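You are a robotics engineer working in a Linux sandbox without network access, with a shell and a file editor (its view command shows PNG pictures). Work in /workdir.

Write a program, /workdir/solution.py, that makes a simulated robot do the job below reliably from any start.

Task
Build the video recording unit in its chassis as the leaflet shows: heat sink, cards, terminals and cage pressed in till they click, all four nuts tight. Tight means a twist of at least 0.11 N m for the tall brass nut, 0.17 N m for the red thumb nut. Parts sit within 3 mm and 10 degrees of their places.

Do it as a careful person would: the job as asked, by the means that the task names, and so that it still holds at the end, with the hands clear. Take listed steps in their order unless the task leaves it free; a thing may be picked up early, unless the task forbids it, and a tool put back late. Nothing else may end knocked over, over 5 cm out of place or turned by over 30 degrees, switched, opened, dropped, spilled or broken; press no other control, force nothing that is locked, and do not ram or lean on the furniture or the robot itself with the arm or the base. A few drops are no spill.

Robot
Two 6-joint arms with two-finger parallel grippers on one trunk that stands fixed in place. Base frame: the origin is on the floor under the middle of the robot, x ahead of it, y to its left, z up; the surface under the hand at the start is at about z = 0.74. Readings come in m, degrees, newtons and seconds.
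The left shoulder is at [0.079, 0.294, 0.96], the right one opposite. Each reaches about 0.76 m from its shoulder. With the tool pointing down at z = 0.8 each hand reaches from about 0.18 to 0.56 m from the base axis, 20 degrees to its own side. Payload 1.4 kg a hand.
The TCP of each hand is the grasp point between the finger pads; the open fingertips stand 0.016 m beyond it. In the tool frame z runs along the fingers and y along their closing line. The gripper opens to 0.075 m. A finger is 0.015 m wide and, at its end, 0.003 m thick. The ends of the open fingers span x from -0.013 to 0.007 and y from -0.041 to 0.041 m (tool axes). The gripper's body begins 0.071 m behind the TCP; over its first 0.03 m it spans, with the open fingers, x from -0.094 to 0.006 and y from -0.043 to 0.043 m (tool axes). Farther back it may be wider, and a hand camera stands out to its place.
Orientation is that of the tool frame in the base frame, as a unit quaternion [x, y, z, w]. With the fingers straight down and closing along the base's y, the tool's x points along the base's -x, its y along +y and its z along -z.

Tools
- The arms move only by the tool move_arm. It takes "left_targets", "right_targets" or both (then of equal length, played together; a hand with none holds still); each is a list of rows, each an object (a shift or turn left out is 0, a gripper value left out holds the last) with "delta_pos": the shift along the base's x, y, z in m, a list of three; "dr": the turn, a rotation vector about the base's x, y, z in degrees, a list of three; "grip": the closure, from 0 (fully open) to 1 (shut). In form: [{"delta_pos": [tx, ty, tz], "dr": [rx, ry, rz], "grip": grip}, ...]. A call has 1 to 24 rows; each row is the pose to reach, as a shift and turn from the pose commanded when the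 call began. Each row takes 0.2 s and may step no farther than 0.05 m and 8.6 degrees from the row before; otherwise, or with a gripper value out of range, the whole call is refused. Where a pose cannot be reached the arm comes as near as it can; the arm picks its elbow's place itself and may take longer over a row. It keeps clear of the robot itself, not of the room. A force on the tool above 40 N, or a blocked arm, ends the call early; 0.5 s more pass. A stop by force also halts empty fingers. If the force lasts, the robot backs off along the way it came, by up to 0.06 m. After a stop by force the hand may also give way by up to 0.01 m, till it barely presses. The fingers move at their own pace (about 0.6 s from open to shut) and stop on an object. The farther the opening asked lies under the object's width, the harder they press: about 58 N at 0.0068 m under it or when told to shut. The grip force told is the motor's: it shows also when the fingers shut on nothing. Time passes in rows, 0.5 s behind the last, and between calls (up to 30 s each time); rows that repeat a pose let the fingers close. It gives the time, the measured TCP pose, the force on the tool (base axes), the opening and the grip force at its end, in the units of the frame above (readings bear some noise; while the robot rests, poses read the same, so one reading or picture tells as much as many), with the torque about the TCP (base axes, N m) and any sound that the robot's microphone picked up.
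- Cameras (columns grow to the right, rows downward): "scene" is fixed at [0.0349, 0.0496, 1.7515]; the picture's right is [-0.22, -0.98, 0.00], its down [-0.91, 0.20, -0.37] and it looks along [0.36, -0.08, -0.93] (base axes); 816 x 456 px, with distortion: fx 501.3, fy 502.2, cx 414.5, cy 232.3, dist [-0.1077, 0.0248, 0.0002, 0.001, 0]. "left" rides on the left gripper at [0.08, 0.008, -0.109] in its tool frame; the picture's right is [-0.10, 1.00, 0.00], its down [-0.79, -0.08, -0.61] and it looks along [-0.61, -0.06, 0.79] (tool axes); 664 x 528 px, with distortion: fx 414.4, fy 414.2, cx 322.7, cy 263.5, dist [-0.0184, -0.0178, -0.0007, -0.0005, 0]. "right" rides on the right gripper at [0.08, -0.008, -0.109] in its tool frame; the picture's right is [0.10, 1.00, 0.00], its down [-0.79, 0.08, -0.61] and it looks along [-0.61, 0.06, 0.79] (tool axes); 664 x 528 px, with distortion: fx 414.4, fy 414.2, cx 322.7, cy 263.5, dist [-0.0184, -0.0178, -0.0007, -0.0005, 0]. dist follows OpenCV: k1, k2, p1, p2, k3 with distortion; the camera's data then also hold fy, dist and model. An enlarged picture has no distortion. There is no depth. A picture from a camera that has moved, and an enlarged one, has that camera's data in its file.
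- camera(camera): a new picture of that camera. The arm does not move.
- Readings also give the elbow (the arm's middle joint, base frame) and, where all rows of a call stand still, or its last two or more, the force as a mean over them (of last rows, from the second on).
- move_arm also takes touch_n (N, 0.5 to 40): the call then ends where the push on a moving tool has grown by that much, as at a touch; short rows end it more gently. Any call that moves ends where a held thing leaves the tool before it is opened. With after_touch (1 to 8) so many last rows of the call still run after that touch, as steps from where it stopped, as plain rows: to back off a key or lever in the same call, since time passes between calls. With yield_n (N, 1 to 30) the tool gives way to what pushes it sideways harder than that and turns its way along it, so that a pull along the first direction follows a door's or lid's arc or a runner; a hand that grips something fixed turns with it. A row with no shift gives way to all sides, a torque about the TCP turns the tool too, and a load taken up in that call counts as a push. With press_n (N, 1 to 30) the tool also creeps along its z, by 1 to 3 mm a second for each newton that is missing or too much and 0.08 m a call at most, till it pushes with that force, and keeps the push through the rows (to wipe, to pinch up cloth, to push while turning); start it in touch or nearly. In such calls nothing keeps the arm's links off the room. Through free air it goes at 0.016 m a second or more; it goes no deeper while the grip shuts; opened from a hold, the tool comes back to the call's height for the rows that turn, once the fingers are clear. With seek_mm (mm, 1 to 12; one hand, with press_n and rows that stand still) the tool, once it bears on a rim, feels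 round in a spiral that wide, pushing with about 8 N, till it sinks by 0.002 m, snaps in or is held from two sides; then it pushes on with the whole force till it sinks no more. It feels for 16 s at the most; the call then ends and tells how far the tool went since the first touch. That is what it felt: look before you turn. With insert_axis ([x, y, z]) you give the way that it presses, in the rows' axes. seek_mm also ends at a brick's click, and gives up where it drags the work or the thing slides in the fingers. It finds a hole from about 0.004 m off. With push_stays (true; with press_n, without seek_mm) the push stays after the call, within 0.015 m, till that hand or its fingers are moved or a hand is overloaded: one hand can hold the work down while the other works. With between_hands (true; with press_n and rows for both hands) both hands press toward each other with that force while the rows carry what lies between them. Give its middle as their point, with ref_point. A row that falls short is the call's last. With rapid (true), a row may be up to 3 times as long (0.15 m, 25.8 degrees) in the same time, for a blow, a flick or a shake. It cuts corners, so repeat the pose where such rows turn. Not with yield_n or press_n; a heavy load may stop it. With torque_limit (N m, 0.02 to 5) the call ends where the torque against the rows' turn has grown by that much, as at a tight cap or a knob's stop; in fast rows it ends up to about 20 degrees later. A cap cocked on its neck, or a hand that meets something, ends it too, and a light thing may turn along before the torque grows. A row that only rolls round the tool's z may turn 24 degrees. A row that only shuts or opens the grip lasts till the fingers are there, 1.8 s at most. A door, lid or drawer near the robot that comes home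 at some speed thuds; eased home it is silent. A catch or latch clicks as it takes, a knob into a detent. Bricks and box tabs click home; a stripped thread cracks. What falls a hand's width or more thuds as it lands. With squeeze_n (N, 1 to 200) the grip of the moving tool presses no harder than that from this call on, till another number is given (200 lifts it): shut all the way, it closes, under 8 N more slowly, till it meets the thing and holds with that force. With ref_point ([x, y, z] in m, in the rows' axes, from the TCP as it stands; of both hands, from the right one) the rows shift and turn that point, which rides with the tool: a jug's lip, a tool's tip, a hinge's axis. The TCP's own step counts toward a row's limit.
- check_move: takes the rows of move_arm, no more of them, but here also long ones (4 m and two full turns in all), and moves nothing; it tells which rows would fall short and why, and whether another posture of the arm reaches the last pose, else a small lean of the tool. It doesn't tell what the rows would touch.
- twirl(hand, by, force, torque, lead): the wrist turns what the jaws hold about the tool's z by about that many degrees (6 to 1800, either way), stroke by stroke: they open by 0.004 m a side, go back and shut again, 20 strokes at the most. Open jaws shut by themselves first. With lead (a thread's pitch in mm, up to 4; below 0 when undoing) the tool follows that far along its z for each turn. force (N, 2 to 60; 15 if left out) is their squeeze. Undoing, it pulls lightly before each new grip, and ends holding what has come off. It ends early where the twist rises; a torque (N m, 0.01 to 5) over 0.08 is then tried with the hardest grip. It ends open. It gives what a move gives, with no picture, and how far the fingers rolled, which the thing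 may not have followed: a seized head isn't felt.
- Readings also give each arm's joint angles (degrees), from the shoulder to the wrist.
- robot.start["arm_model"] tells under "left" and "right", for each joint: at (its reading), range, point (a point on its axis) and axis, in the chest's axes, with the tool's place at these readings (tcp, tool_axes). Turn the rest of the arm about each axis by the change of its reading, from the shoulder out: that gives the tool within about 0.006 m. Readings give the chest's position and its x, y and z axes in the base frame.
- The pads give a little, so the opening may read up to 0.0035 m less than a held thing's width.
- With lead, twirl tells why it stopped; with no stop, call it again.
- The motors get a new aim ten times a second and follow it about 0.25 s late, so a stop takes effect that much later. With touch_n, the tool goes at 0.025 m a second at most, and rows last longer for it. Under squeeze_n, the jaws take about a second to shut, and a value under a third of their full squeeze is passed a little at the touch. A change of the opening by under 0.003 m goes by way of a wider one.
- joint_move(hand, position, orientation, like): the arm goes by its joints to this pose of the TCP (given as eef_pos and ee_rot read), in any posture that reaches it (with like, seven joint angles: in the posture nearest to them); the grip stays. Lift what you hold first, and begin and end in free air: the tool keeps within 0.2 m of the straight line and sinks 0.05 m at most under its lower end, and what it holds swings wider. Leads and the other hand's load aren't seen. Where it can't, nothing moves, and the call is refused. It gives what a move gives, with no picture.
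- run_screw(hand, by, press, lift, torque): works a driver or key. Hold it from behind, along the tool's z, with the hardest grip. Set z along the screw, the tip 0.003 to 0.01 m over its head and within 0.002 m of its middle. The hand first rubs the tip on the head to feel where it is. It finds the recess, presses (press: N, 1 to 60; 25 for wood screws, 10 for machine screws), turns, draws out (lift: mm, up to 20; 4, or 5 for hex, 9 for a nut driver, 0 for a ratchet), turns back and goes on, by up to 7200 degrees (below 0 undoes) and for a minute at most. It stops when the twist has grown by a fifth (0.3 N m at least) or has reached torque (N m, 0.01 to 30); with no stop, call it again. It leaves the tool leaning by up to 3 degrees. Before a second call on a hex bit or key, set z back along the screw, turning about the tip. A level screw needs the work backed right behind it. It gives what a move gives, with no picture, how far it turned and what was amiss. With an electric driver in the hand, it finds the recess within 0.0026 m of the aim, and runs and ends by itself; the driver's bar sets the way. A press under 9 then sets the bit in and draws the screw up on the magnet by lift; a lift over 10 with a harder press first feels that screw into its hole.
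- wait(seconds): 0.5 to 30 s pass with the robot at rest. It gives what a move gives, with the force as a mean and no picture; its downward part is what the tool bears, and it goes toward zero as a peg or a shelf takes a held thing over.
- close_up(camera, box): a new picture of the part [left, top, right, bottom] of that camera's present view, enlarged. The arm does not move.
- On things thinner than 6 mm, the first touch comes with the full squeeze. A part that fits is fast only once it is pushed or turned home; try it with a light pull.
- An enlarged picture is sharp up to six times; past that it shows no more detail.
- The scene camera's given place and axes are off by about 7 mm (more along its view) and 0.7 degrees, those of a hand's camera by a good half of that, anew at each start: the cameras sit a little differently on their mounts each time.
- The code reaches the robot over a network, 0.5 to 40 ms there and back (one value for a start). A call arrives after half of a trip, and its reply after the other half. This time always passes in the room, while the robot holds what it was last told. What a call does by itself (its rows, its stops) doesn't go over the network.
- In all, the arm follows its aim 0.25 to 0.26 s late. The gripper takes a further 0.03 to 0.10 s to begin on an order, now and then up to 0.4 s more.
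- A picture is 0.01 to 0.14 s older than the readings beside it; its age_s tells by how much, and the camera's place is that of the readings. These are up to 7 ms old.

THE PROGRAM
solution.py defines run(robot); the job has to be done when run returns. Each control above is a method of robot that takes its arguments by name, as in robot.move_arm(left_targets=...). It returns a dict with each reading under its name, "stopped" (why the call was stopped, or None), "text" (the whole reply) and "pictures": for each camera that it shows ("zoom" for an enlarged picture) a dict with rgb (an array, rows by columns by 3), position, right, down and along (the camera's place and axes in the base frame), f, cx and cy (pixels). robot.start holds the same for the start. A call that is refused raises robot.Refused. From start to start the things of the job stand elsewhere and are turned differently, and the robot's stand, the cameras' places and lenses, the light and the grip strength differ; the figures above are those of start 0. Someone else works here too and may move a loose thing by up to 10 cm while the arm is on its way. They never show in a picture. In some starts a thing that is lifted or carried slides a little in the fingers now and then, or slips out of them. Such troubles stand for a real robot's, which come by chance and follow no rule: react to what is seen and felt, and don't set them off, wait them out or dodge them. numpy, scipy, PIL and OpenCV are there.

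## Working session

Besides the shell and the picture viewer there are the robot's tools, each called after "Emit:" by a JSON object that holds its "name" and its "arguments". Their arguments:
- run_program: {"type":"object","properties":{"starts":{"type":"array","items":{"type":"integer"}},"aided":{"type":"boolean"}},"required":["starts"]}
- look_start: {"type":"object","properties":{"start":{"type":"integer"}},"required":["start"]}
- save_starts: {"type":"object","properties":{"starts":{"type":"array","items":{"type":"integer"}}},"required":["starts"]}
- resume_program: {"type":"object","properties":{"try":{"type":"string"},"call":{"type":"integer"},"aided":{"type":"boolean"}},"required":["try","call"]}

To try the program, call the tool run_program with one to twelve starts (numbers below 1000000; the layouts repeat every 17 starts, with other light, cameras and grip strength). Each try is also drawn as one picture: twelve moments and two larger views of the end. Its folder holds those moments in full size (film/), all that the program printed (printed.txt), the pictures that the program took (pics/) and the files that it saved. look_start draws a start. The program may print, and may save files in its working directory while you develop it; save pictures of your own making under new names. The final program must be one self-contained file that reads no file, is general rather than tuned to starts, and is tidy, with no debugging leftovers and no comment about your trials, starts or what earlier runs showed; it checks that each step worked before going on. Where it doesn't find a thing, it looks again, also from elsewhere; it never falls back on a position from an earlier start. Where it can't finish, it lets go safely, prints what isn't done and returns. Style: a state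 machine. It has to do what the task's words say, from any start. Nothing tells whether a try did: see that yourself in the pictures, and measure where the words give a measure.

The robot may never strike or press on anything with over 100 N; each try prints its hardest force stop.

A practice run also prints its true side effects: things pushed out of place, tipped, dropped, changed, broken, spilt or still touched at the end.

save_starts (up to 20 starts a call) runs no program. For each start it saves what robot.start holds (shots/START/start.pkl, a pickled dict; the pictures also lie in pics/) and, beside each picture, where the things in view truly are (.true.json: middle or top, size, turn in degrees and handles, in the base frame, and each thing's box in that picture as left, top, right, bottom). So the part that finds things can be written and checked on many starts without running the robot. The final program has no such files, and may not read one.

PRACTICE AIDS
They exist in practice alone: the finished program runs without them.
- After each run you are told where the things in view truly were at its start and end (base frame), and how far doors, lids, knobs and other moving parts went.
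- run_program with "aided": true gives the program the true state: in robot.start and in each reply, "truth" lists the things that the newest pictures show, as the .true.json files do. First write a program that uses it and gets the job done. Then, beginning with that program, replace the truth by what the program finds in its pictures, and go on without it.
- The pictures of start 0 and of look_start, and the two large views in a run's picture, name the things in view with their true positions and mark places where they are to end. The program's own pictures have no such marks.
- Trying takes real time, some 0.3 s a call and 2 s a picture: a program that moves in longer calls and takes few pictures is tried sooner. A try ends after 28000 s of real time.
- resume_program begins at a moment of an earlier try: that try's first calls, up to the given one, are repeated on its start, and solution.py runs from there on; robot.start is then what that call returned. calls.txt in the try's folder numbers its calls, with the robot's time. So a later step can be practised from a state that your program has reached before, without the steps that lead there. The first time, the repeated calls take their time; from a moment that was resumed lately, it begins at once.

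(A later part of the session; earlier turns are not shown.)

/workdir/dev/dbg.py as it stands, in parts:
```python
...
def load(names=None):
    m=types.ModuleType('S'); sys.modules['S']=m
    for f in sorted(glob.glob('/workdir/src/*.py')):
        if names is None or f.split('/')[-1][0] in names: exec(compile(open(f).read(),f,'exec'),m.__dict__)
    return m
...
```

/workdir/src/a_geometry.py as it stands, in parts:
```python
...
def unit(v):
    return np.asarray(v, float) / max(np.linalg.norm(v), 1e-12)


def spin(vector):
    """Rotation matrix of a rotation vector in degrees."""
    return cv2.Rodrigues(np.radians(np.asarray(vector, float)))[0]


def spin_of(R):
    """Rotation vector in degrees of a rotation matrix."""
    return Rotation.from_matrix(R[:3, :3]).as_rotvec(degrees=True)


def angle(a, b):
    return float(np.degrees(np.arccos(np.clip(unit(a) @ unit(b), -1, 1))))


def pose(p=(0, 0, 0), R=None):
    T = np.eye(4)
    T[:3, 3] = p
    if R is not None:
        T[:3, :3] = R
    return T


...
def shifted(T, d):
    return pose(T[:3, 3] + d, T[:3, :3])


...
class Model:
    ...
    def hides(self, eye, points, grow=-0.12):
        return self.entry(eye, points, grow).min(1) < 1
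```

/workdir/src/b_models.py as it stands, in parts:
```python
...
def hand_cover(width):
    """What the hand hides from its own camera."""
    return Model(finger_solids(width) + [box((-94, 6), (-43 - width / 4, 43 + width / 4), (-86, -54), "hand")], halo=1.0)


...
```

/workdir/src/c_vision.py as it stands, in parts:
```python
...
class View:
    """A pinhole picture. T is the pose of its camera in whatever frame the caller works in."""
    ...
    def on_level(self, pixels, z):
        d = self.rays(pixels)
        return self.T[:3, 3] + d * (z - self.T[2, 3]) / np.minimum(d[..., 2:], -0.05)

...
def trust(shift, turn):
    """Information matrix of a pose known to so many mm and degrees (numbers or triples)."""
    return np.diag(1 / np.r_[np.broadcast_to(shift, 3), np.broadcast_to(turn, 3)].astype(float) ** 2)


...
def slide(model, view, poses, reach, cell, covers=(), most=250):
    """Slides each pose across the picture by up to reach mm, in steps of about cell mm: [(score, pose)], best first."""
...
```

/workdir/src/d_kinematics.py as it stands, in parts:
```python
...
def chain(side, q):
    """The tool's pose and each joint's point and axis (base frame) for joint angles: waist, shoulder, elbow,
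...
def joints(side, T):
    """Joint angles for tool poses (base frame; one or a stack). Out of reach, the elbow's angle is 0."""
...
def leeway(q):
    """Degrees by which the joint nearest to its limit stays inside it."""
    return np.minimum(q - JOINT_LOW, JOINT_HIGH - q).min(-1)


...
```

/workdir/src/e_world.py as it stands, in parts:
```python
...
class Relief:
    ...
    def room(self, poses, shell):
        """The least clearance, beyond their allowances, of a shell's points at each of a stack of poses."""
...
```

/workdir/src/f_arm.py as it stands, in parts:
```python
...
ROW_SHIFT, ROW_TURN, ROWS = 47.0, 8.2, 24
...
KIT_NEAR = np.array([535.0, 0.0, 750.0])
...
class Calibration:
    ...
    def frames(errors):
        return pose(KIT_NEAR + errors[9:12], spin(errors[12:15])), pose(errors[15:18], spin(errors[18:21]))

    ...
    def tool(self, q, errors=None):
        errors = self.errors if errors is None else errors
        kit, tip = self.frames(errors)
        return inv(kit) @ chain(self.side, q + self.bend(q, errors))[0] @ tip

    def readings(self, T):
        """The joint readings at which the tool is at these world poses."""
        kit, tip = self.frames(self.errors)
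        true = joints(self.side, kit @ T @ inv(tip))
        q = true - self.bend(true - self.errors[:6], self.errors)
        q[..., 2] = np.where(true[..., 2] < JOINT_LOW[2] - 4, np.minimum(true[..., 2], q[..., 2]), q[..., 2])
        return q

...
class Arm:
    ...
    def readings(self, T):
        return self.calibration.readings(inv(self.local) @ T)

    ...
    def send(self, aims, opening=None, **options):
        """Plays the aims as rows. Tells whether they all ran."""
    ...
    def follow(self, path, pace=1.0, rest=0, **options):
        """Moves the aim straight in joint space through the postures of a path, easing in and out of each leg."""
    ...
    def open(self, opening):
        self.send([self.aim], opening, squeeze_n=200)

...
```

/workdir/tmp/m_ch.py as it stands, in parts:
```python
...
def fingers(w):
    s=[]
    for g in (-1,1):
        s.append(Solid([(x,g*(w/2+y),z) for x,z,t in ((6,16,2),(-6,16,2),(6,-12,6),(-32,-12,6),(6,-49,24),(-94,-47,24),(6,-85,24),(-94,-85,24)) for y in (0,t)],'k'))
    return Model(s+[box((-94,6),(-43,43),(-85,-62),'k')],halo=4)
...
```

```bash
cd /workdir; cat src/f_arm.py dev/dbg.py dev/k1.py tmp/t6.py tmp/t8.py tmp/tab.py solution.py
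```

```text
# --------------------------------------------------------------------------------------------------------- arm

STIFFNESS = np.radians([80.0, 80, 80, 10, 10, 10]) * 1000
FRICTION = np.array([0.2, 0.4, 0.35, 0.3, 0.3, 0.3])
ROW_SHIFT, ROW_TURN, ROWS = 47.0, 8.2, 24
TRUNK_X = 120.0

# What is learnt of an arm: joint offsets, how three joints bend, the kit's shift and turn, the tool's shift and turn.
ERROR_SPREAD = np.array([1, 2, 2, 3, 3, 3, 1, 1, 1, 150, 150, 8, 0.7, 0.7, 4, 0.7, 0.7, 0.7, 0.3, 0.3, 0.3])
KIT_NEAR = np.array([535.0, 0.0, 750.0])
UNEXPLAINED = np.diag(np.r_[0.7, 0.7, 0.7, 0.18, 0.18, 0.18] ** 2)


def difference(A, B):
    """The shift of the origin and the turn that lead from pose B to pose A."""
    return np.r_[A[:3, 3] - B[:3, 3], spin_of(A[:3, :3] @ B[:3, :3].T)]


class Calibration:
    """Where the tool truly is in the world for given joint readings, learnt from sightings of the kit."""

    def __init__(self, side):
        self.side, self.sightings = side, []
        self.errors, self.spread = np.zeros(len(ERROR_SPREAD)), np.diag(ERROR_SPREAD ** 2)

    @staticmethod
    def frames(errors):
        return pose(KIT_NEAR + errors[9:12], spin(errors[12:15])), pose(errors[15:18], spin(errors[18:21]))

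    @staticmethod
    def bend(q, errors):
        lever = np.sin(np.radians(np.cumsum(q[..., 1:4], -1)))
        extra = np.zeros(np.shape(q)) + errors[:6]
        extra[..., 1:4] += errors[6:9] * (lever - (0.5, 0.9, 0.3))
        return extra

    def tool(self, q, errors=None):
        errors = self.errors if errors is None else errors
        kit, tip = self.frames(errors)
        return inv(kit) @ chain(self.side, q + self.bend(q, errors))[0] @ tip

    def readings(self, T):
        """The joint readings at which the tool is at these world poses."""
        kit, tip = self.frames(self.errors)
        true = joints(self.side, kit @ T @ inv(tip))
        q = true - self.bend(true - self.errors[:6], self.errors)
        q[..., 2] = np.where(true[..., 2] < JOINT_LOW[2] - 4, np.minimum(true[..., 2], q[..., 2]), q[..., 2])
        return q

    def rates(self, q):
        here = self.tool(q)
        return np.array([difference(self.tool(q, self.errors + d), here) for d in 0.1 * np.eye(len(self.errors))]).T / 0.1

    def doubt(self, q):
        """The covariance of the tool's pose."""
        J = self.rates(q)
        return J @ self.spread @ J.T + UNEXPLAINED

    def learn(self, q, T, info):
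        weight = np.linalg.inv(4 * np.linalg.inv(info + trust(100, 30)) + UNEXPLAINED)
        self.sightings = self.sightings[:12] + self.sightings[12:][-50:] + [[q, T, weight, None]]
        young = len(self.sightings) < 6
        for _ in range(4 if young else 1):
            H = np.diag(ERROR_SPREAD ** -2)
            b = -H @ self.errors
            for sighting in self.sightings:
                q, T, weight, J = sighting
                if young or J is None:
                    J = sighting[3] = self.rates(q)
                miss = difference(T, self.tool(q))
                if not young:
                    weight = weight / (1 + miss @ weight @ miss / 60)
                H, b = H + J.T @ weight @ J, b + J.T @ weight @ miss
            self.spread = np.linalg.inv(H)
            self.errors = self.errors + self.spread @ b


class Arm:
    """One arm. aim is the pose last commanded and read the pose last read, both in the base frame."""

    def __init__(self, robot, side):
        self.robot, self.side = robot, side
        self.calibration = Calibration(side)
        self.local = HERE
        self.note(robot.start)
        self.aim, self.astray, self.sag = self.read, 0, np.zeros(6)
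        self.told_mount = inv(self.read) @ View(robot.start["pictures"][side]).told
        self.mount = self.told_mount
        self.opening, self.load, self.heard = WIDEST, None, ""

    def note(self, reply):
        def value(name):
            return np.asarray(reply[f"{self.side}_{name}"], float)

        self.read = pose(1000 * value("eef_pos"), Rotation.from_quat(value("ee_rot")).as_matrix())
        self.q, self.width = joints(self.side, self.read), 1000 * float(value("width"))

    @property
    def T(self):
        """The tool's pose in the world."""
        return self.local @ self.calibration.tool(self.q)

    def readings(self, T):
        return self.calibration.readings(inv(self.local) @ T)

    def reach(self, poses):
        """The degrees of leeway at these world poses; negative where the arm cannot or must not go."""
        kit = self.calibration.frames(self.calibration.errors)[0]
        ends = (kit @ poses)[..., 0, :] @ np.array([[0, 0, 0, 1], [100, 0, -115, 1], [-94, 0, -60, 1], [-44, 0, -200, 1]]).T
        return np.minimum(leeway(self.readings(poses)), ends.min(-1) - TRUNK_X)

    def shell(self):
        """The hand with what it holds."""
        hand = hand_shell(self.side, self.width)
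        if self.load is None:
            return hand
        return np.vstack([hand, shell_of(apply(self.load.T, self.load.model.skin), 0)])

    def cover(self):
        """What hides things from the hand's camera."""
        T = self.T
        return [(hand_cover(round(self.width * 2) / 2), T)] + ([(self.load.model, T @ self.load.T)] if self.load else [])

    def send(self, aims, opening=None, **options):
        """Plays the aims as rows. Tells whether they all ran."""
        if opening is not None:
            self.opening = float(np.clip(opening, 0, WIDEST))
        for k in range(0, len(aims), ROWS):
            steps = [difference(T, self.aim) for T in aims[k:k + ROWS]]
            rows = [{"delta_pos": (s[:3] / 1000).tolist(), "dr": s[3:].tolist(), "grip": 1 - self.opening / WIDEST}
                    for s in steps]
            reply = self.robot.move_arm(**{self.side + "_targets": rows}, **options)
            self.note(reply)
            self.heard += reply["text"]
            self.aim = aims[k:k + ROWS][-1]
            if reply["stopped"] or "out of reach" in reply["text"]:
                self.aim, self.astray = self.read, 1
                return False
        return True

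    def follow(self, path, pace=1.0, rest=0, **options):
        """Moves the aim straight in joint space through the postures of a path, easing in and out of each leg."""
        aims, start = [], joints(self.side, self.aim)
        for end in path:
            ends = [chain(self.side, start + s * (end - start))[0] for s in np.linspace(0, 1, 7)]
            size = 6 * max(max(d / ROW_SHIFT, a / ROW_TURN) for d, a in map(gap, ends, ends[1:])) * 1.03 / pace
            count = int(np.ceil(size + min(size, 2) / 2)) or 1
            speeds = np.minimum(np.minimum(np.arange(count), np.arange(count)[::-1]) / 2 + 0.5, 1)
            aims += [chain(self.side, start + s * (end - start))[0] for s in np.cumsum(speeds) / speeds.sum()]
            start = end
        return self.send(aims + aims[-1:] * rest, **options)

    def regain_aim(self):
        """After a stop the commanded pose is not told; at rest in free air it is the pose read, but for friction."""
        if 0 < self.astray < 6:
            self.aim = blend(self.aim, chain(self.side, self.q + self.sag)[0], 1 / self.astray)
            self.astray += 1

    def posture(self, T, force=(0, 0, 0), point=None, twist=(0, 0, 0)):
        """The joint aims that hold the tool at T while it pushes with a force (N) at a point and twists (N mm)."""
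        q = self.readings(T)
        where = None if point is None else apply(chain(self.side, q)[0] @ inv(T), point)
        J = jacobian(self.side, q, where)
        return q + self.sag + (np.degrees(J[:3]).T @ force + J[3:].T @ twist) / STIFFNESS

    def settle(self, T, within=(1.0, 1.0, 1.0), tries=4, pace=0.5, point=(0, 0, 0)):
        """Brings a point of the tool to where the pose T has it, in free air, overcoming the joints' friction."""
        q = self.readings(T)
        for attempt in range(tries):
            miss = q - self.q
            if (np.abs(apply(T, point) - apply(self.T, point)) < within).all() and gap(T, self.T)[1] < 1.2:
                return True
            if attempt:
                self.sag = self.sag + 0.3 * np.clip(miss, -3, 3)
            if not self.follow([q + self.sag + 0.7 * FRICTION * np.tanh(miss / 0.1)], pace):
                return False
        return bool((np.abs(apply(T, point) - apply(self.T, point)) < within).all())

    def open(self, opening):
        self.send([self.aim], opening, squeeze_n=200)

    def close(self, force):
        self.send([self.aim], 0, squeeze_n=force)

    def picture(self, points=None, least=110):
        """A picture of the hand's camera, enlarged to these world points if any are given."""
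        if points is None:
            view = View(self.robot.camera(camera=self.side)["pictures"][self.side])
        else:
            q = apply(inv(self.T @ self.mount), points)
            pixels = HAND_CENTRE + HAND_FOCUS * q[:, :2] / np.maximum(q[:, 2:], 1)
            half = HAND_SIZE / 2 * np.clip((np.ptp(pixels, axis=0) / HAND_SIZE).max(), least / HAND_SIZE[0], 1)
            middle = np.clip((pixels.min(0) + pixels.max(0)) / 2, half, HAND_SIZE - half)
            corners = np.r_[middle - half, middle + half].round().astype(int).tolist()
            view = View(self.robot.close_up(camera=self.side, box=corners)["pictures"]["zoom"])
        view.T = self.T @ self.mount
        return view
import numpy as np, cv2, pickle, glob, sys, types
from PIL import Image
np.empty(30_000_000,'u1')
np.set_printoptions(precision=2,suppress=True,linewidth=170)
def load(names=None):
    m=types.ModuleType('S'); sys.modules['S']=m
    for f in sorted(glob.glob('/workdir/src/*.py')):
        if names is None or f.split('/')[-1][0] in names: exec(compile(open(f).read(),f,'exec'),m.__dict__)
    return m
def draw(S,view,items,covers=(),gamma=0.7,scale=1):
    im=np.clip((view.rgb/255)**gamma*270,0,255).astype('u1')
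    if scale!=1: im=cv2.resize(im,None,fx=scale,fy=scale,interpolation=cv2.INTER_CUBIC)
    cols=[(255,0,255),(0,255,255),(255,255,0),(255,0,0),(0,0,255),(255,128,0)]
    for k,(m,T) in enumerate(items):
        p,t=S.seen_edges(m,T,view,[c for c in covers if c[0] is not m],5000)
        if not len(p): continue
        for u in (view.pixels(S.apply(T,p))+.5)*scale-.5:
            cv2.circle(im,(int(u[0]*16),int(u[1]*16)),10,cols[k%6],-1,cv2.LINE_AA,4)
    return im
def sheet(ims,path,cols=2,w=None):
    if w: ims=[cv2.resize(i,(w,int(i.shape[0]*w/i.shape[1])),interpolation=cv2.INTER_AREA) for i in ims]
    h=max(i.shape[0] for i in ims);w=max(i.shape[1] for i in ims)
    W=np.zeros((h*((len(ims)+cols-1)//cols),w*cols,3),'u1')
    for j,i in enumerate(ims): W[(j//cols)*h:(j//cols)*h+i.shape[0],(j%cols)*w:(j%cols)*w+i.shape[1]]=i
    Image.fromarray(W).save(path)
from dbg import *
S=load('abcd')
globals().update({k:v for k,v in S.__dict__.items() if not k.startswith('_')})
def reading(r,side): return pose(1000*np.array(r[side+'_eef_pos']),Rotation.from_quat(r[side+'_ee_rot']).as_matrix())
CAM={s:np.array([80,8*g,-109.]) for s,g in SIDES.items()}
def look(side,target,dist,yaw,tilt,ang=30,roll=0):
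    R=spin(yaw*Z)@spin(-tilt*Y)@DOWN
    v=np.array([-np.sin(np.radians(ang)),0,np.cos(np.radians(ang))])
    R=R@spin(roll*v)
    return pose(np.array(target)-R@(CAM[side]+dist*v),R)
class Arm:
    def __init__(s,robot,side,log):
        s.r=robot;s.side=side;s.aim=reading(robot.start,side);s.log=log;s.last=robot.start
    def rows(s,Ts,grip=None,**kw):
        for i in range(0,len(Ts),24):
            rows=[{'delta_pos':list((T[:3,3]-s.aim[:3,3])/1000),'dr':list(spin_of(T[:3,:3]@s.aim[:3,:3].T))} for T in Ts[i:i+24]]
            if grip is not None:
                for x in rows: x['grip']=grip
            r=s.r.move_arm(**{s.side+'_targets':rows},**kw)
            s.aim=Ts[i:i+24][-1];s.last=r
            s.log.append(dict(kind='move',side=s.side,aim=s.aim,path=Ts[i:i+24],read={k:v for k,v in r.items() if k!='pictures'}))
            if r['stopped'] or 'out of reach' in r['text']: print('STOP',r['stopped'],r['text'])
        return r
    def go(s,T,**kw):
        a,b=joints(s.side,s.aim),joints(s.side,T)
        for n in range(1,200):
            P=[chain(s.side,a+(b-a)*i/n)[0] for i in range(n+1)]
            if all(g[0]<48 and g[1]<8.3 for g in map(gap,P,P[1:])): break
        return s.rows(P[1:],**kw)
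    def pic(s,name,box=None):
        p=s.r.camera(camera=s.side)['pictures'][s.side] if box is None else s.r.close_up(camera=s.side,box=box)['pictures']['zoom']
        f=f'p{len(s.log):04d}.pkl';pickle.dump(p,open(f,'wb'))
        s.log.append(dict(kind='pic',name=name,side=s.side,pic=f,aim=s.aim,read={k:v for k,v in s.last.items() if k!='pictures'}))
        return p
import sys,time; sys.path.insert(0,'/workdir/dev')
from k1 import *
n=int(sys.argv[1])
L=pickle.load(open(f'runs/008_start{n}/log.pkl','rb'));K=L[0]['K']
out=[]
for s in SIDES:
    P=[l for l in L if l['kind']=='pic' and l['side']==s]
    V=lambda l:View(pickle.load(open(f'runs/008_start{n}/'+l['pic'],'rb')))
    M0=np.mean([inv(reading(l['read'],s))@V(l).told for l in P],0);M0[:3,:3]=Rotation.from_matrix(M0[:3,:3]).as_matrix()
    T=None;info=trust(5,.4)
    for l in P[:2]:
        v=V(l);v.T=M0;m=finger_outlines(l['read'][s+'_width']*1000);m.middle=np.zeros(3)
        if T is None:
            c=[fit(m,[v],T0,info,blurs=(1.5,1,.6,.4,.25),about=M0[:3,3],anchor=np.eye(4)) for sc,T0 in slide(m,v,[pose(M0[:3,2]*d) for d in range(-12,13,3)],14,.6)[:3]]
            f=max(c,key=lambda f:f.score)
        else: f=fit(m,[v],T,f.info,blurs=(.6,.4,.25),about=apply(T,M0[:3,3]))
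        T=f.T;print(s,'fingers %.2f'%f.score,T[:3,3],spin_of(T))
    mount=inv(T)@M0
    guess=pose(K);t0=time.time()
    for l in P[2:]:
        v=V(l);R=v.told@inv(M0);v.T=R@mount
        cov=[(hand_cover(round(l['read'][s+'_width']*1000)),R)]
        e=v.T;best=None
        for g in (guess,pose(K)):
            hs=[turned(g,e[:3,2]*a,e[:3,3]) for a in (-3,0,3)]
            c=[fit(KIT,[v],T,trust(10,4),blurs=(4,2.5,1.5,1,.6),covers=cov,most=300) for sc,T in slide(KIT,v,hs,40,3,cov)[:1]]
            for f in c:
                if best is None or f.score>best.score: best=f
            if best and best.score>.62: break
        f=fit(KIT,[v],best.T,trust(10,4),blurs=(.6,.4),covers=cov,about=e[:3,3])
        if f.score>.5: guess=f.T
        out.append(dict(side=s,name=l['name'],R=R,aim=l['aim'],T=f.T,info=f.info,score=f.score,count=f.count,mount=mount,read=l['read'],pic=l['pic']))
    print(time.time()-t0,' '.join('%.2f'%o['score'] for o in out if o['side']==s))
pickle.dump((K,out),open(f'tmp/cal{n}.pkl','wb'))
import sys,time; sys.path.insert(0,'/workdir/dev')
from dbg import *
S=load();globals().update({k:v for k,v in S.__dict__.items() if not k.startswith('_')})
t=time.time();r=Relief();print(time.time()-t);t=time.time();r=Relief([(MODELS['lid'],pose((8,-228,0))),(MODELS['board'],pose((32,230,8),spin((3,4,20))))]);print(time.time()-t)
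h=hand_shell('left',30);print(h.shape,hand_shell('left',30,True).shape)
t=time.time();print(r.room([pose((-100,100,z),DOWN) for z in range(10,110)],h)[:30],time.time()-t)
for k,m in MODELS.items(): print(k,len(m.skin),len(m.edges()[0]),end='; ')
for n in (9,14,6):
  K,O=pickle.load(open(f'tmp/cal{n}.pkl','rb'))
  for s in SIDES:
    c=Calibration(s);e=[];t=time.time()
    for o in O:
        if o['side']!=s or o['score']<.48 or o['name']!='cal': continue
        q=joints(s,o['R']);G=inv(o['T'])@o['R'];d=difference(G,c.tool(q));e.append('%.1f/%.1f(%.1f)'%(np.linalg.norm(d[:3]),np.linalg.norm(d[3:]),np.sqrt(np.trace(c.doubt(q)[:3,:3]))))
        c.learn(q,G,trust(.3,.07))
    print(n,s,' '.join(e[:12]),time.time()-t,np.abs(c.readings(c.tool(q))-q).max())
import json, collections
T=collections.defaultdict(list)
for i in range(17):
    seen={}
    for c in ['scene','left','right']:
        for t in json.load(open(f'shots/{i}/pics/000_{c}.true.json'))['things']:
            seen[(t['name'],tuple(t['centre']))]=t
    for (n,c),t in seen.items(): T[n].append((i,t))
for n,l in T.items():
    print(n,l[0][1]['size'], set(k for _,t in l for k in t.keys()))
    print('  '+' | '.join(f"{i}: {t['centre'][0]:.3f},{t['centre'][1]:.3f},{t['centre'][2]:.3f} y{t['yaw']:.0f} t{t['tilt']}" for i,t in l))
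import sys; sys.path.insert(0,'/workdir/dev')
from k1 import *
def low(p): return min(p[2,3]-16,apply(p,(100,0,-115))[2],apply(p,(-94,0,-50))[2])
def far(p): return max(p[0,3],apply(p,(-94,0,-50))[0],apply(p,(100,0,-115))[0])
def run(robot):
    log=[]
    tr={t['name']:t for t in robot.start['truth']}
    K=np.array(tr['dust filter']['centre'])*1000+(195,-17.85,0);K[2]=750
    log.append(dict(kind='K',K=K,truth=robot.start['truth']))
    A={s:Arm(robot,s,log) for s in SIDES}
    park={s:chain(s,np.array([g*35,0,100,75,0,0.]))[0] for s,g in SIDES.items()}
    rng=np.random.default_rng(1)
    A['right'].go(park['right'])
    for s,g in SIDES.items():
        a=A[s]
        T=pose((330,g*200,930),DOWN);a.go(T)
        for gr in (0,.7):
            a.rows([T]*3,grip=gr);a.pic('own',[175,150,495,404])
        a.rows([T]*3,grip=0)
        n=0
        while n<20:
            T=look(s,K+(rng.uniform(-170,0),rng.uniform(-60,200)*(1 if g>0 else -.6),0),rng.uniform(220,380),rng.uniform(-100,100)-g*15,rng.uniform(-20,50),rng.uniform(15,40),rng.uniform(-25,25))
            q=joints(s,T)
            if leeway(q)<6 or low(T)<865 or far(T)>K[0]+20 or g*T[1,3]<-60 or T[0,3]<220: continue
            a0=joints(s,a.aim)
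            P=[chain(s,a0+(q-a0)*i/10)[0] for i in range(11)]
            if min(map(low,P))<860 or max(map(far,P))>K[0]+40: continue
            a.go(T);a.pic('cal');n+=1
            if n%5==0:
                for sg in (1,-1):
                    a.go(chain(s,q+sg*np.array([3,-2,3,3,4,5.]))[0]);a.go(T);a.pic('back')
            if n==11:
                for j in range(6):
                    for d in (.15,.3,.5,.8,1.2,1.7,1.2,.8,.5,0,-.5,0):
                        a.go(chain(s,q+d*np.eye(6)[j]*(1 if j<3 else 3))[0])
        # press on the mat
        p=K+((-45,135,0) if g>0 else (-100,-112,0))
        if g>0:
            T=pose(p+(0,0,130),spin(-20*Z)@spin(-25*Y)@DOWN);print(joints(s,T))
            a.go(T,grip=1)
            a.rows([shifted(T,-Z*h) for h in (25,50,75,95)]);a.pic('press')
            for h in (105,115,125,135,145,135,125,115,105):
                a.rows([shifted(T,-Z*h)]*3);a.pic('press')
            a.rows([shifted(T,-Z*h) for h in (75,50,25,0)],grip=0)
        a.go(park[s])
    pickle.dump(log,open('log.pkl','wb'))
```

```bash
cd /workdir; ls runs/003_start0/pics runs/002_start0/* pics start0/pics shots/3 shots/3/pics; python tmp/tab.py | cut -c1-700
```

```text
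runs/002_start0/calls.txt
runs/002_start0/film.png
runs/002_start0/printed.txt
runs/002_start0/solution.py

pics:

runs/002_start0/pics:
001_zoom.png

runs/003_start0/pics:
003_left.png

shots/3:
pics
start.pkl

shots/3/pics:
000_left.json
000_left.png
000_left.true.json
000_right.json
000_right.png
000_right.true.json
000_scene.json
000_scene.png
000_scene.true.json

start0/pics:
000_left.json
000_left.png
000_right.json
000_right.png
000_scene.json
000_scene.png
main board [0.108, 0.094, 0.015] {'tilt', 'yaw', 'name', 'size', 'foot_top_z', 'box', 'centre'}
  0: 0.379,0.344,0.747 y-88 t0 | 1: 0.642,0.267,0.765 y-90 t0 | 2: 0.636,0.110,0.765 y-22 t0 | 3: 0.492,0.317,0.765 y-90 t0 | 4: 0.563,0.079,0.765 y-180 t9 | 5: 0.566,0.188,0.765 y-13 t0 | 6: 0.542,0.217,0.765 y-90 t0 | 7: 0.642,0.267,0.765 y-90 t0 | 8: 0.592,0.167,0.765 y-90 t0 | 9: 0.577,0.227,0.765 y-70 t0 | 10: 0.542,0.267,0.765 y-90 t0 | 11: 0.525,0.268,0.764 y-146 t5 | 12: 0.534,0.183,0.765 y-76 t7 | 13: 0.238,0.235,0.760 y57 t4 | 14: 0.592,0.167,0.765 y-90 t0 | 15: 0.579,0.114,0.765 y167 t0 | 16: 0.592,0.167,0.765 y-90 t0
coin cell [0.003, 0.02, 0.02] {'tilt', 'yaw', 'name', 'size', 'foot_top_z', 'box', 'centre'}
  0: 0.389,0.065,0.760 y-90 t3 | 1: 0.439,0.115,0.760 y-90 t3 | 2: 0.439,-0.035,0.760 y-90 t3 | 3: 0.289,0.165,0.760 y-90 t3 | 4: 0.389,-0.035,0.760 y-90 t3 | 5: 0.389,0.015,0.760 y-90 t3 | 6: 0.339,0.065,0.760 y-90 t3 | 7: 0.439,0.115,0.760 y-90 t3 | 8: 0.389,0.015,0.760 y-90 t3 | 9: 0.389,0.065,0.760 y-90 t3 | 10: 0.339,0.115,0.760 y-90 t3 | 11: 0.339,0.165,0.760 y-90 t3 | 12: 0.340,0.065,0.760 y-90 t3 | 13: 0.289,0.115,0.760 y-90 t3 | 14: 0.389,0.015,0.760 y-90 t3 | 15: 0.390,-0.035,0.760 y-90 t3 | 16: 0.389,0.015,0.760 y-90 t3
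cooling fan [0.04, 0.01, 0.04] {'tilt', 'yaw', 'name', 'size', 'foot_top_z', 'box', 'centre'}
  0: 0.278,-0.129,0.745 y84 t90 | 1: 0.377,0.276,0.770 y167 t0 | 2: 0.334,-0.329,0.765 y158 t17 | 3: 0.246,0.309,0.770 y-88 t0 | 4: 0.455,0.144,0.770 y-2 t0 | 5: 0.354,0.247,0.760 y24 t0 | 6: 0.268,0.188,0.770 y-16 t0 | 7: 0.475,0.012,0.770 y-170 t0 | 8: 0.397,0.274,0.760 y54 t0 | 9: 0.291,0.235,0.766 y1 t23 | 10: 0.413,0.254,0.770 y-170 t0 | 11: 0.233,-0.156,0.765 y160 t16 | 12: 0.325,0.309,0.745 y31 t90 | 13: 0.180,-0.072,0.760 y109 t0 | 14: 0.325,0.145,0.770 y-97 t0 | 15: 0.465,-0.059,0.770 y-128 t0 | 16: 0.427,-0.339,0.770 y96 t0
dust filter [0.04, 0.003, 0.056] {'tilt', 'yaw', 'name', 'size', 'foot_top_z', 'box', 'centre'}
  0: 0.365,0.005,0.778 y-90 t0 | 1: 0.415,0.055,0.778 y-90 t0 | 2: 0.415,-0.095,0.778 y-90 t0 | 3: 0.265,0.105,0.778 y-90 t0 | 4: 0.365,-0.095,0.778 y-90 t0 | 5: 0.365,-0.045,0.778 y-90 t0 | 6: 0.315,0.005,0.778 y-90 t0 | 7: 0.415,0.055,0.778 y-90 t0 | 8: 0.365,-0.045,0.778 y-90 t0 | 9: 0.365,0.005,0.778 y-90 t0 | 10: 0.315,0.055,0.778 y-90 t0 | 11: 0.315,0.105,0.778 y-90 t0 | 12: 0.315,0.005,0.778 y-90 t0 | 13: 0.265,0.055,0.778 y-90 t0 | 14: 0.365,-0.045,0.778 y-90 t0 | 15: 0.365,-0.095,0.778 y-90 t0 | 16: 0.365,-0.045,0.778 y-90 t0
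video disk [0.015, 0.1, 0.07] {'tilt', 'yaw', 'name', 'size', 'foot_top_z', 'box', 'centre'}
  0: 0.400,-0.170,0.785 y-90 t0 | 0: 0.400,-0.235,0.785 y-90 t0 | 1: 0.450,-0.120,0.785 y-90 t0 | 1: 0.450,-0.185,0.785 y-90 t0 | 2: 0.450,-0.270,0.785 y-90 t0 | 2: 0.450,-0.335,0.785 y-90 t0 | 3: 0.300,-0.070,0.785 y-90 t0 | 3: 0.300,-0.135,0.785 y-90 t0 | 4: 0.400,-0.270,0.785 y-90 t0 | 4: 0.400,-0.335,0.785 y-90 t0 | 5: 0.400,-0.220,0.785 y-90 t0 | 5: 0.400,-0.285,0.785 y-90 t0 | 6: 0.350,-0.170,0.785 y-90 t0 | 6: 0.350,-0.235,0.785 y-90 t0 | 7: 0.450,-0.120,0.785 y-90 t0 | 7: 0.450,-0.185,0.785 y-90 t0 | 8: 0.400,-0.220,0.785 y-90 t0 | 8: 0.400,-0.285,0.785 y-90 t0 | 9: 0.400,-0.170,0.785 y-90 t0 | 9: 0.400,-0.235,0.785 y-90 t0 | 10: 0.350,-0.120,0.785 y-90 t0 | 10: 0.350,-0.185,0.785 y-
recorder lid [0.197, 0.137, 0.083] {'tilt', 'yaw', 'name', 'size', 'foot_top_z', 'box', 'centre'}
  0: 0.548,-0.239,0.791 y81 t0 | 1: 0.610,-0.181,0.791 y89 t0 | 2: 0.618,-0.338,0.791 y-90 t0 | 3: 0.468,-0.138,0.791 y-90 t0 | 4: 0.568,-0.338,0.791 y-90 t0 | 5: 0.568,-0.288,0.791 y-90 t0 | 6: 0.518,-0.238,0.791 y-90 t0 | 7: 0.618,-0.188,0.791 y-90 t0 | 8: 0.568,-0.288,0.791 y-90 t0 | 9: 0.568,-0.238,0.791 y-90 t0 | 10: 0.518,-0.188,0.791 y-90 t0 | 11: 0.518,-0.138,0.791 y-90 t0 | 12: 0.518,-0.238,0.791 y-90 t0 | 13: 0.468,-0.188,0.791 y-90 t0 | 14: 0.568,-0.288,0.791 y-90 t0 | 15: 0.568,-0.338,0.791 y-90 t0 | 16: 0.568,-0.288,0.791 y-90 t0
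tall brass nut [0.016, 0.016, 0.022] {'tilt', 'yaw', 'name', 'size', 'foot_top_z', 'box', 'centre'}
  0: 0.654,0.196,0.761 y33 t0 | 0: 0.369,-0.037,0.761 y-177 t0 | 1: 0.518,0.045,0.761 y176 t0 | 1: 0.669,0.182,0.761 y-133 t0 | 2: 0.740,0.107,0.751 y-59 t0 | 2: 0.478,-0.086,0.761 y90 t0 | 3: 0.240,0.199,0.761 y-166 t0 | 3: 0.244,0.419,0.751 y-77 t180 | 4: 0.309,-0.111,0.761 y106 t0 | 4: 0.366,-0.234,0.761 y95 t0 | 5: 0.479,0.241,0.751 y0 t0 | 5: 0.312,0.082,0.761 y-37 t0 | 6: 0.299,0.073,0.761 y-145 t0 | 6: 0.376,0.042,0.761 y-106 t0 | 7: 0.528,0.274,0.761 y63 t0 | 7: 0.414,0.344,0.751 y59 t0 | 8: 0.374,0.092,0.761 y-154 t0 | 8: 0.447,0.132,0.761 y-70 t0 | 9: 0.369,0.182,0.761 y-24 t0 | 9: 0.344,0.239,0.761 y151 t0 | 10: 0.340,0.354,0.751 y-68 t0 | 10: 0.265,0.267,0.761 y151 t0 | 11: 0.410
heat sink [0.032, 0.032, 0.019] {'tilt', 'yaw', 'name', 'size', 'foot_top_z', 'box', 'centre'}
  0: 0.606,0.131,0.759 y-176 t0 | 1: 0.604,0.168,0.759 y-80 t0 | 2: 0.510,0.189,0.757 y-45 t21 | 3: 0.238,0.253,0.759 y35 t0 | 4: 0.443,0.247,0.749 y45 t0 | 5: 0.298,0.036,0.757 y128 t23 | 6: 0.352,0.289,0.756 y83 t27 | 7: 0.384,0.213,0.759 y-167 t0 | 8: 0.465,0.275,0.749 y62 t0 | 9: 0.313,0.135,0.759 y147 t0 | 10: 0.287,0.197,0.759 y58 t0 | 11: 0.302,0.218,0.759 y-175 t0 | 12: 0.414,0.245,0.759 y-113 t0 | 13: 0.218,0.365,0.749 y-48 t0 | 14: 0.430,0.286,0.749 y171 t0 | 15: 0.348,0.053,0.759 y107 t0 | 16: 0.434,0.261,0.749 y140 t0
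memory card [0.054, 0.004, 0.028] {'tilt', 'yaw', 'name', 'size', 'foot_top_z', 'box', 'centre'}
  0: 0.485,0.155,0.764 y-90 t0 | 1: 0.535,0.205,0.764 y-90 t0 | 2: 0.535,0.055,0.764 y-90 t0 | 3: 0.385,0.255,0.764 y-90 t0 | 4: 0.485,0.055,0.764 y-90 t0 | 5: 0.485,0.105,0.764 y-90 t0 | 6: 0.435,0.155,0.764 y-90 t0 | 7: 0.535,0.205,0.764 y-90 t0 | 8: 0.485,0.105,0.764 y-90 t0 | 9: 0.485,0.155,0.764 y-90 t0 | 10: 0.435,0.205,0.764 y-90 t0 | 11: 0.435,0.255,0.764 y-90 t0 | 12: 0.435,0.155,0.764 y-90 t0 | 13: 0.385,0.205,0.764 y-90 t0 | 14: 0.485,0.105,0.764 y-90 t0 | 15: 0.485,0.055,0.764 y-90 t0 | 16: 0.485,0.105,0.764 y-90 t0
power card [0.01, 0.042, 0.032] {'tilt', 'yaw', 'name', 'size', 'foot_top_z', 'box', 'centre'}
  0: 0.284,0.157,0.756 y30 t1 | 1: 0.361,0.189,0.755 y-23 t90 | 2: 0.414,0.198,0.747 y-109 t90 | 3: 0.310,0.394,0.750 y-112 t75 | 4: 0.291,-0.065,0.756 y-18 t1 | 5: 0.441,0.223,0.755 y76 t90 | 6: 0.245,-0.049,0.748 y5 t90 | 7: 0.346,0.135,0.756 y-170 t0 | 8: 0.312,0.134,0.755 y-59 t90 | 9: 0.426,0.346,0.756 y119 t1 | 10: 0.391,0.110,0.755 y40 t90 | 11: 0.408,0.290,0.755 y177 t90 | 12: 0.359,-0.014,0.766 y-23 t9 | 13: 0.190,0.056,0.748 y0 t89 | 14: 0.434,0.121,0.755 y-85 t90 | 15: 0.423,0.173,0.755 y-95 t90 | 16: 0.316,-0.062,0.755 y30 t90
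alarm terminal [0.024, 0.01, 0.019] {'tilt', 'yaw', 'name', 'size', 'foot_top_z', 'box', 'centre'}
  0: 0.355,0.181,0.759 y29 t0 | 0: 0.272,-0.076,0.749 y-96 t0 | 1: 0.486,0.325,0.759 y62 t0 | 1: 0.338,0.331,0.752 y-158 t90 | 2: 0.337,0.017,0.749 y120 t0 | 2: 0.442,-0.078,0.759 y163 t0 | 3: 0.321,0.331,0.759 y95 t0 | 3: 0.329,0.195,0.759 y149 t0 | 4: 0.345,0.199,0.749 y-7 t0 | 4: 0.324,0.021,0.759 y45 t0 | 5: 0.434,0.295,0.749 y-174 t0 | 5: 0.410,-0.055,0.760 y-75 t4 | 6: 0.463,0.214,0.759 y105 t0 | 6: 0.235,0.165,0.745 y-95 t90 | 7: 0.335,0.313,0.745 y-87 t90 | 7: 0.534,0.351,0.745 y22 t90 | 8: 0.520,0.083,0.759 y162 t0 | 8: 0.369,0.132,0.759 y168 t0 | 9: 0.270,0.083,0.749 y-90 t0 | 9: 0.313,0.039,0.759 y-17 t0 | 10: 0.429,0.358,0.745 y-178 t90 | 10: 0.303,0.106,0.759 y155 t0 | 11: 0.434
disk cage [0.054, 0.108, 0.04] {'tilt', 'yaw', 'name', 'size', 'foot_top_z', 'box', 'centre'}
  0: 0.400,-0.085,0.770 y-90 t0 | 1: 0.357,-0.001,0.770 y-178 t0 | 2: 0.346,-0.120,0.768 y11 t15 | 3: 0.300,0.015,0.770 y-90 t0 | 4: 0.400,-0.185,0.770 y-90 t0 | 5: 0.400,-0.135,0.770 y-90 t0 | 6: 0.350,-0.085,0.770 y-90 t0 | 7: 0.383,-0.015,0.770 y-92 t0 | 8: 0.312,-0.075,0.770 y5 t0 | 9: 0.351,-0.088,0.770 y16 t0 | 10: 0.306,-0.022,0.770 y81 t0 | 11: 0.350,0.015,0.770 y-90 t0 | 12: 0.350,-0.085,0.770 y-90 t0 | 13: 0.300,-0.035,0.770 y-90 t0 | 14: 0.361,-0.141,0.770 y67 t0 | 15: 0.400,-0.185,0.770 y-90 t0 | 16: 0.401,-0.114,0.770 y-86 t0
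red thumb nut [0.024, 0.024, 0.014] {'tilt', 'yaw', 'name', 'size', 'foot_top_z', 'box', 'centre'}
  0: 0.314,-0.327,0.757 y113 t0 | 1: 0.328,-0.108,0.747 y143 t0 | 2: 0.408,-0.222,0.757 y-37 t0 | 3: 0.206,-0.008,0.757 y-171 t0 | 4: 0.325,-0.394,0.757 y66 t0 | 5: 0.420,-0.323,0.757 y-15 t0 | 6: 0.322,-0.363,0.754 y146 t130 | 7: 0.336,-0.151,0.747 y-171 t0 | 8: 0.391,-0.339,0.757 y19 t0 | 9: 0.424,-0.272,0.757 y83 t0 | 10: 0.272,-0.215,0.757 y-12 t0 | 11: 0.352,-0.168,0.757 y-90 t0 | 12: 0.247,-0.176,0.749 y45 t23 | 13: 0.187,-0.164,0.747 y-80 t0 | 14: 0.292,-0.387,0.749 y-16 t39 | 15: 0.348,-0.426,0.757 y129 t0 | 16: 0.293,-0.307,0.752 y-87 t90
```

View /workdir/start0/pics/000_scene.png

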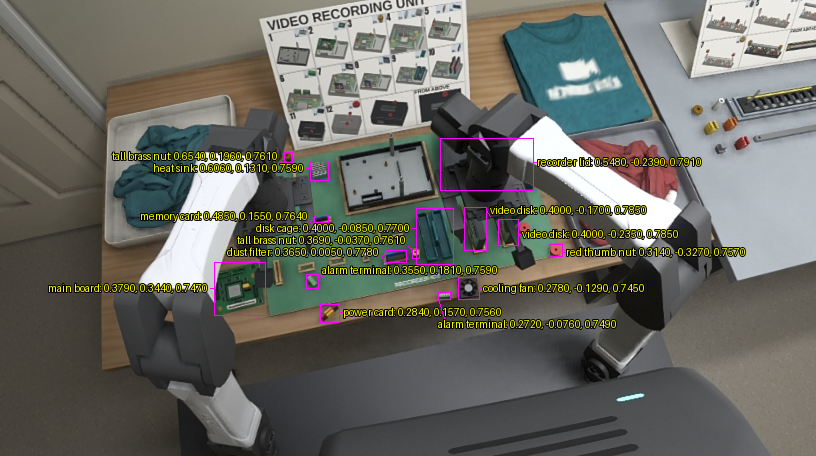

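```bash
cd /workdir; cat > src/g_motion.py <<'EOF'

# ------------------------------------------------------------------------------------------------------ motion

PARK = np.array([45.0, -5, 95, 75, 0, 0])
TRANSIT_ROOM, LEEWAY = 11.0, 2.5


class Trouble(Exception):
    """A step did not go as planned."""


def raised(side, q, height):
    """The posture that holds the tool so much higher, or as near to that as the joints allow."""
    if height <= 0:
        return q
    q = joints(side, shifted(chain(side, q)[0], height * Z))
    q = q + max(JOINT_LOW[2] + LEEWAY - q[2], 0) * np.array([0, -0.5, 1, -0.5, 0, 0])
    return np.clip(q, JOINT_LOW + LEEWAY, JOINT_HIGH - LEEWAY)


def passage(arm, relief, shell, a, b):
    """The least room that the hand has on the straight way between two postures."""
    count = int(np.abs((b - a) * (1, 1, 0.7, 0.5, 0.4, 0.3)).sum() / 1.6) + 2
    poses = np.array([arm.local @ arm.calibration.tool(q) for q in np.linspace(a, b, count)])
    return relief.room(poses, shell).min() if arm.off_trunk(poses).min() > -10 else -np.inf


def route(arm, relief, goal):
    """Postures that lead to the goal: up, across and down, as low as there is room."""
    shell, ends = arm.shell(), (arm.q, goal)
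    poses = np.array([arm.local @ arm.calibration.tool(q) for q in ends])
    tight = np.minimum(relief.room(poses, shell), 2) - 2.5
    inner = [np.r_[q[0] * share + PARK[0] * SIDES[arm.side] * (1 - share), PARK[1:4], q[4:] * share]
             for share in (1, 0.6) for q in [(arm.q + goal) / 2]]
    for middle, level in itertools.product([None] + inner, (-np.inf, 60, 90, 125, 160, 200, 250)):
        up, down = ([raised(arm.side, q, h) for h in np.linspace(0, lift, 2 + int(lift // 70))] if lift > 0 else [q]
                    for q, lift in zip(ends, np.maximum(level - poses[:, 2, 3], 0)))
        across = [up[-1], down[-1]] if middle is None else [up[-1], middle, down[-1]]
        legs = [(across, TRANSIT_ROOM), (up, tight[0]), (down, tight[1])]
        if all(passage(arm, relief, shell, a, b) >= least for leg, least in legs for a, b in zip(leg, leg[1:])):
            return [leg for leg in (up[1:], across[1:], down[-2::-1]) if leg]
    raise Trouble("no free way for the arm")


def travel(arm, relief, goal):
    """Takes the arm to a posture or a world pose."""
    goal = goal if goal.ndim == 1 else arm.readings(goal)
    if np.abs(goal - arm.q).max() > 0.8 and not arm.follow([np.array(leg) + arm.sag for leg in route(arm, relief, goal)]):
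        raise Trouble("the arm was stopped on its way")


def vantages(arm, targets, distances, rng, slant=45):
    """Tool poses that the arm can take and from which its camera sees a target just past the fingertips."""
    count = len(targets)
    sight = arm.mount[:3, :3] @ unit([0, -0.22, 1])
    facing = np.degrees(np.arctan2(*(targets[:, :2] + KIT_NEAR[:2] - SHOULDER[:2] * (1, SIDES[arm.side])).T[::-1]))
    R = (Rotation.from_rotvec(np.outer(facing + rng.uniform(-120, 120, count), Z), degrees=True)
         * Rotation.from_rotvec(np.outer(angle(sight, Z) - rng.uniform(0, slant, count), Y), degrees=True)
         * Rotation.from_matrix(DOWN)
         * Rotation.from_rotvec(np.outer(rng.uniform(-50, 50, count), sight), degrees=True)).as_matrix()
    poses = np.tile(HERE, (count, 1, 1))
    poses[:, :3, :3] = R
    poses[:, :3, 3] = targets - R @ arm.mount[:3, 3] - rng.uniform(*distances, (count, 1)) * (R @ sight)
    return poses[arm.reach(poses) > 2 * LEEWAY]


@functools.lru_cache(16)
def open_sky(side, width):
    """Which directions (every fourth pixel) the hand leaves free for its camera, with a margin."""
    eye = at(80, 8 * SIDES[side], -109)
    R = spin(-37.6 * Y) @ spin((90 + 5.7 * SIDES[side]) * Z)
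    pixels = np.stack(np.meshgrid(*(np.arange(2, n, 4) for n in HAND_SIZE)), -1)
    rays = np.dstack([(pixels - HAND_CENTRE) / HAND_FOCUS, np.ones(pixels.shape[:2])]) @ R.T
    return ~hand_cover(width).hides(eye, eye + 300 * rays.reshape(-1, 3), 3.0).reshape(pixels.shape[:2])


def in_picture(arm, poses, points):
    """For each tool pose and each point: whether the hand's camera sees it past the fingers."""
    camera = poses @ arm.told_mount
    q = (points - camera[:, None, :3, 3]) @ camera[:, :3, :3]
    pixels = HAND_CENTRE + HAND_FOCUS * q[..., :2] / np.maximum(q[..., 2:], 1)
    inside = ((pixels > 20) & (pixels < HAND_SIZE - 20)).all(-1)
    u, v = np.moveaxis(np.clip(pixels, 0, HAND_SIZE - 1).astype(int) // 4, -1, 0)
    return inside & open_sky(arm.side, round(arm.width))[v, u]
EOF
python - <<'EOF'
import re
s=open('/workdir/src/f_arm.py').read()
old=s[s.index('    def reach(self, poses):'):s.index('    def shell(self):')]
new='''    def off_trunk(self, poses):
        """How far the hand stays from the trunk at these world poses."""
        kit = self.calibration.frames(self.calibration.errors)[0]
        ends = (kit @ poses)[..., :2, :] @ np.array([[0, 0, 0, 1], [100, 0, -115, 1], [-94, 0, -60, 1], [-44, 0, -200, 1]]).T
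        return np.maximum(ends[..., 0, :] - TRUNK[0], np.abs(ends[..., 1, :]) - TRUNK[1]).min(-1)

    def reach(self, poses):
        """The degrees of leeway at these world poses; negative where the arm cannot or must not go."""
        return np.minimum(leeway(self.readings(poses)), self.off_trunk(poses))

'''
s=s.replace(old,new).replace('TRUNK_X = 120.0','TRUNK = (120.0, 400.0)')
old=s[s.index('    def follow(self'):s.index('    def regain_aim')]
new='''    def follow(self, legs, pace=1.0, rest=0, **options):
        """Moves the aim straight in joint space through the postures of each leg, easing in and out of the legs."""
        aims, start = [], joints(self.side, self.aim)
        for leg in legs:
            corners = np.vstack([start, leg])
            fine = np.vstack([corners[:1]] + [np.linspace(a, b, 7)[1:] for a, b in zip(corners, corners[1:])])
            poses = [chain(self.side, q)[0] for q in fine]
            run = np.cumsum([0] + [max(d / ROW_SHIFT, a / ROW_TURN, 1e-6) for d, a in map(gap, poses, poses[1:])])
            size = run[-1] * 1.03 / pace
            count = int(np.ceil(size + min(size, 2) / 2))
            speeds = np.minimum(np.minimum(np.arange(count), np.arange(count)[::-1]) / 2 + 0.5, 1)
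            marks = run[-1] * np.cumsum(speeds) / speeds.sum()
            aims += [chain(self.side, q)[0] for q in np.array([np.interp(marks, run, column) for column in fine.T]).T]
            start = corners[-1]
        return self.send(aims + aims[-1:] * rest, **options)

'''
s=s.replace(old,new)
open('/workdir/src/f_arm.py','w').write(s)
EOF
cat > tmp/t9.py <<'EOF'
import sys,time,json; sys.path.insert(0,'/workdir/dev')
from dbg import *
S=load();globals().update({k:v for k,v in S.__dict__.items() if not k.startswith('_')})
def find_kit(view):
    grid=[pose(KIT_NEAR+(x,y,0),spin(a*Z)) for x in range(-120,121,60) for y in range(-150,151,60) for a in (-3,0,3)]
    fits=[]
    for _,T in slide(KIT,view,grid,36,4,most=500)[:5]:
        T=pose(view.on_level(view.pixels(T[:3,3]),KIT_NEAR[2]),T[:3,:3])
        fits.append(fit(KIT,[view],T,trust((20,20,8),(.7,.7,4)),(5,3,2)))
    return sorted(fits,key=lambda f:-f.score)
for n in range(17):
    st=pickle.load(open(f'shots/{n}/start.pkl','rb'))
    tr={t['name']:t for t in json.load(open(f'shots/{n}/pics/000_scene.true.json'))['things']}
    K=np.array(tr['dust filter']['centre'])*1000+(195,-17.85,0);K[2]=750
    t=time.time();fs=find_kit(View(st['pictures']['scene']))
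    print(n,'%.1fs'%(time.time()-t),fs[0].T[:3,3]-K,spin_of(fs[0].T),[(round(f.score,2),round(gap(f.T,fs[0].T)[0])) for f in fs], st['left_eef_pos'],st['right_eef_pos'])
for s in SIDES:
    R=pose(1000*np.array(st[s+'_eef_pos']),Rotation.from_quat(st[s+'_ee_rot']).as_matrix())
    print(inv(R)@View(st['pictures'][s]).told, spin(-37.6 * Y) @ spin((90 + 5.7 * SIDES[s]) * Z))
EOF
OMP_NUM_THREADS=1 python tmp/t9.py
```

```text
0 3.2s [ 5.83 10.56  7.01] [ 0.08 -0.31 -0.18] [(0.6, 0), (0.6, 0), (0.6, 0), (0.6, 0), (0.6, 0)] [0.348, 0.1867, 0.97] [0.303, -0.1391, 0.9999]
1 2.0s [ 7.26 -4.03 -1.02] [-0.02 -0.15 -0.23] [(0.47, 0), (0.47, 0), (0.47, 0), (0.47, 0), (0.47, 0)] [0.3472, 0.1893, 0.9702] [0.2658, -0.0636, 0.9699]
2 2.9s [ 0.73 12.7   1.56] [ 0.51  0.13 -0.14] [(0.6, 0), (0.6, 0), (0.6, 0), (0.6, 0), (0.6, 0)] [0.3167, 0.1143, 0.9698] [0.3005, -0.1457, 0.97]
3 2.5s [-15.22  -0.08   0.89] [0.03 0.16 0.51] [(0.37, 0), (0.37, 0), (0.37, 0), (0.37, 0), (0.26, 31)] [0.3037, 0.2541, 1.0112] [0.2713, 0.0082, 0.9701]
4 2.1s [-1.2   6.57  8.77] [-0.07 -0.3   0.25] [(0.61, 0), (0.61, 0), (0.61, 1), (0.61, 0), (0.61, 1)] [0.2644, 0.0653, 0.9712] [0.2846, -0.1742, 1.0218]
5 2.3s [-6.96  3.36  4.24] [ 0.25 -0.19  0.36] [(0.59, 0), (0.59, 0), (0.59, 0), (0.58, 2), (0.58, 3)] [0.2657, 0.0638, 0.9712] [0.2961, -0.1556, 1.0027]
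6 2.6s [ -5.66 -16.16   6.03] [ 0.01  0.05 -0.23] [(0.42, 0), (0.41, 0), (0.41, 0), (0.41, 0), (0.37, 3)] [0.365, 0.2114, 0.9702] [0.3211, -0.0934, 0.9697]
7 2.5s [-9.97 25.2  -7.98] [0.05 0.27 0.84] [(0.59, 0), (0.58, 0), (0.58, 1), (0.58, 0), (0.58, 0)] [0.2314, 0.4947, 0.9696] [0.2858, -0.4277, 0.9972]
8 2.1s [-13.6   12.42  10.81] [ 0.55 -0.12  0.1 ] [(0.6, 0), (0.6, 0), (0.6, 0), (0.59, 0), (0.56, 3)] [0.2723, 0.4505, 1.0249] [0.2974, -0.1492, 1.0153]
9 2.1s [ 4.02 13.65  3.57] [-0.01 -0.2   0.44] [(0.45, 0), (0.45, 0), (0.45, 0), (0.45, 0), (0.45, 0)] [0.316, 0.1124, 0.9698] [0.2954, -0.1518, 0.9704]
10 1.5s [-6.78 -7.36  2.66] [-0.09  0.04  0.31] [(0.58, 0), (0.58, 0), (0.58, 0), (0.58, 0), (0.58, 0)] [0.3316, 0.2624, 1.0109] [0.2681, -0.0528, 1.0018]
11 1.8s [ -5.64 -12.5  -10.54] [-0.03  0.39 -0.46] [(0.6, 0), (0.6, 0), (0.6, 0), (0.6, 0), (0.6, 0)] [0.3143, 0.2382, 0.9696] [0.2954, -0.4091, 0.9665]
12 2.4s [10.8   6.47  6.2 ] [-0.01 -0.21  0.08] [(0.41, 0), (0.41, 1), (0.41, 2), (0.41, 1), (0.41, 1)] [0.3491, 0.1882, 0.9696] [0.2631, -0.0694, 0.9698]
13 1.9s [ 8.03 22.41 -1.  ] [ 0.04 -0.06  0.28] [(0.44, 0), (0.44, 0), (0.44, 0), (0.44, 1), (0.43, 0)] [0.3082, 0.2482, 0.9696] [0.2681, -0.0478, 0.97]
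14 1.9s [-4.09  1.16 -9.75] [-0.04  0.15  0.6 ] [(0.46, 0), (0.46, 0), (0.45, 0), (0.44, 0), (0.44, 1)] [0.313, 0.1196, 0.9702] [0.2996, -0.1465, 1.0085]
15 1.7s [17.32  0.51  6.21] [ 0.15 -0.5   0.3 ] [(0.62, 0), (0.62, 0), (0.62, 0), (0.62, 0), (0.62, 0)] [0.2946, 0.407, 0.969] [0.3091, -0.2453, 0.9703]
16 1.8s [ 1.62  2.4  12.41] [ 0.41 -0.1  -0.26] [(0.58, 0), (0.58, 0), (0.58, 1), (0.58, 3), (0.57, 3)] [0.3134, 0.1182, 0.9698] [0.293, -0.1599, 1.0176]
[[  -0.1    -0.79   -0.61   79.66]
 [   1.     -0.08   -0.06    8.22]
 [  -0.     -0.61    0.79 -109.81]
 [   0.      0.      0.      1.  ]] [[-0.08 -0.79 -0.61]
 [ 1.   -0.1   0.  ]
 [-0.06 -0.61  0.79]]
[[   0.1    -0.79   -0.61   79.95]
 [   1.      0.08    0.06   -7.98]
 [  -0.     -0.61    0.79 -108.54]
 [   0.      0.      0.      1.  ]] [[ 0.08 -0.79 -0.61]
 [ 1.    0.1   0.  ]
 [ 0.06 -0.61  0.79]]
```

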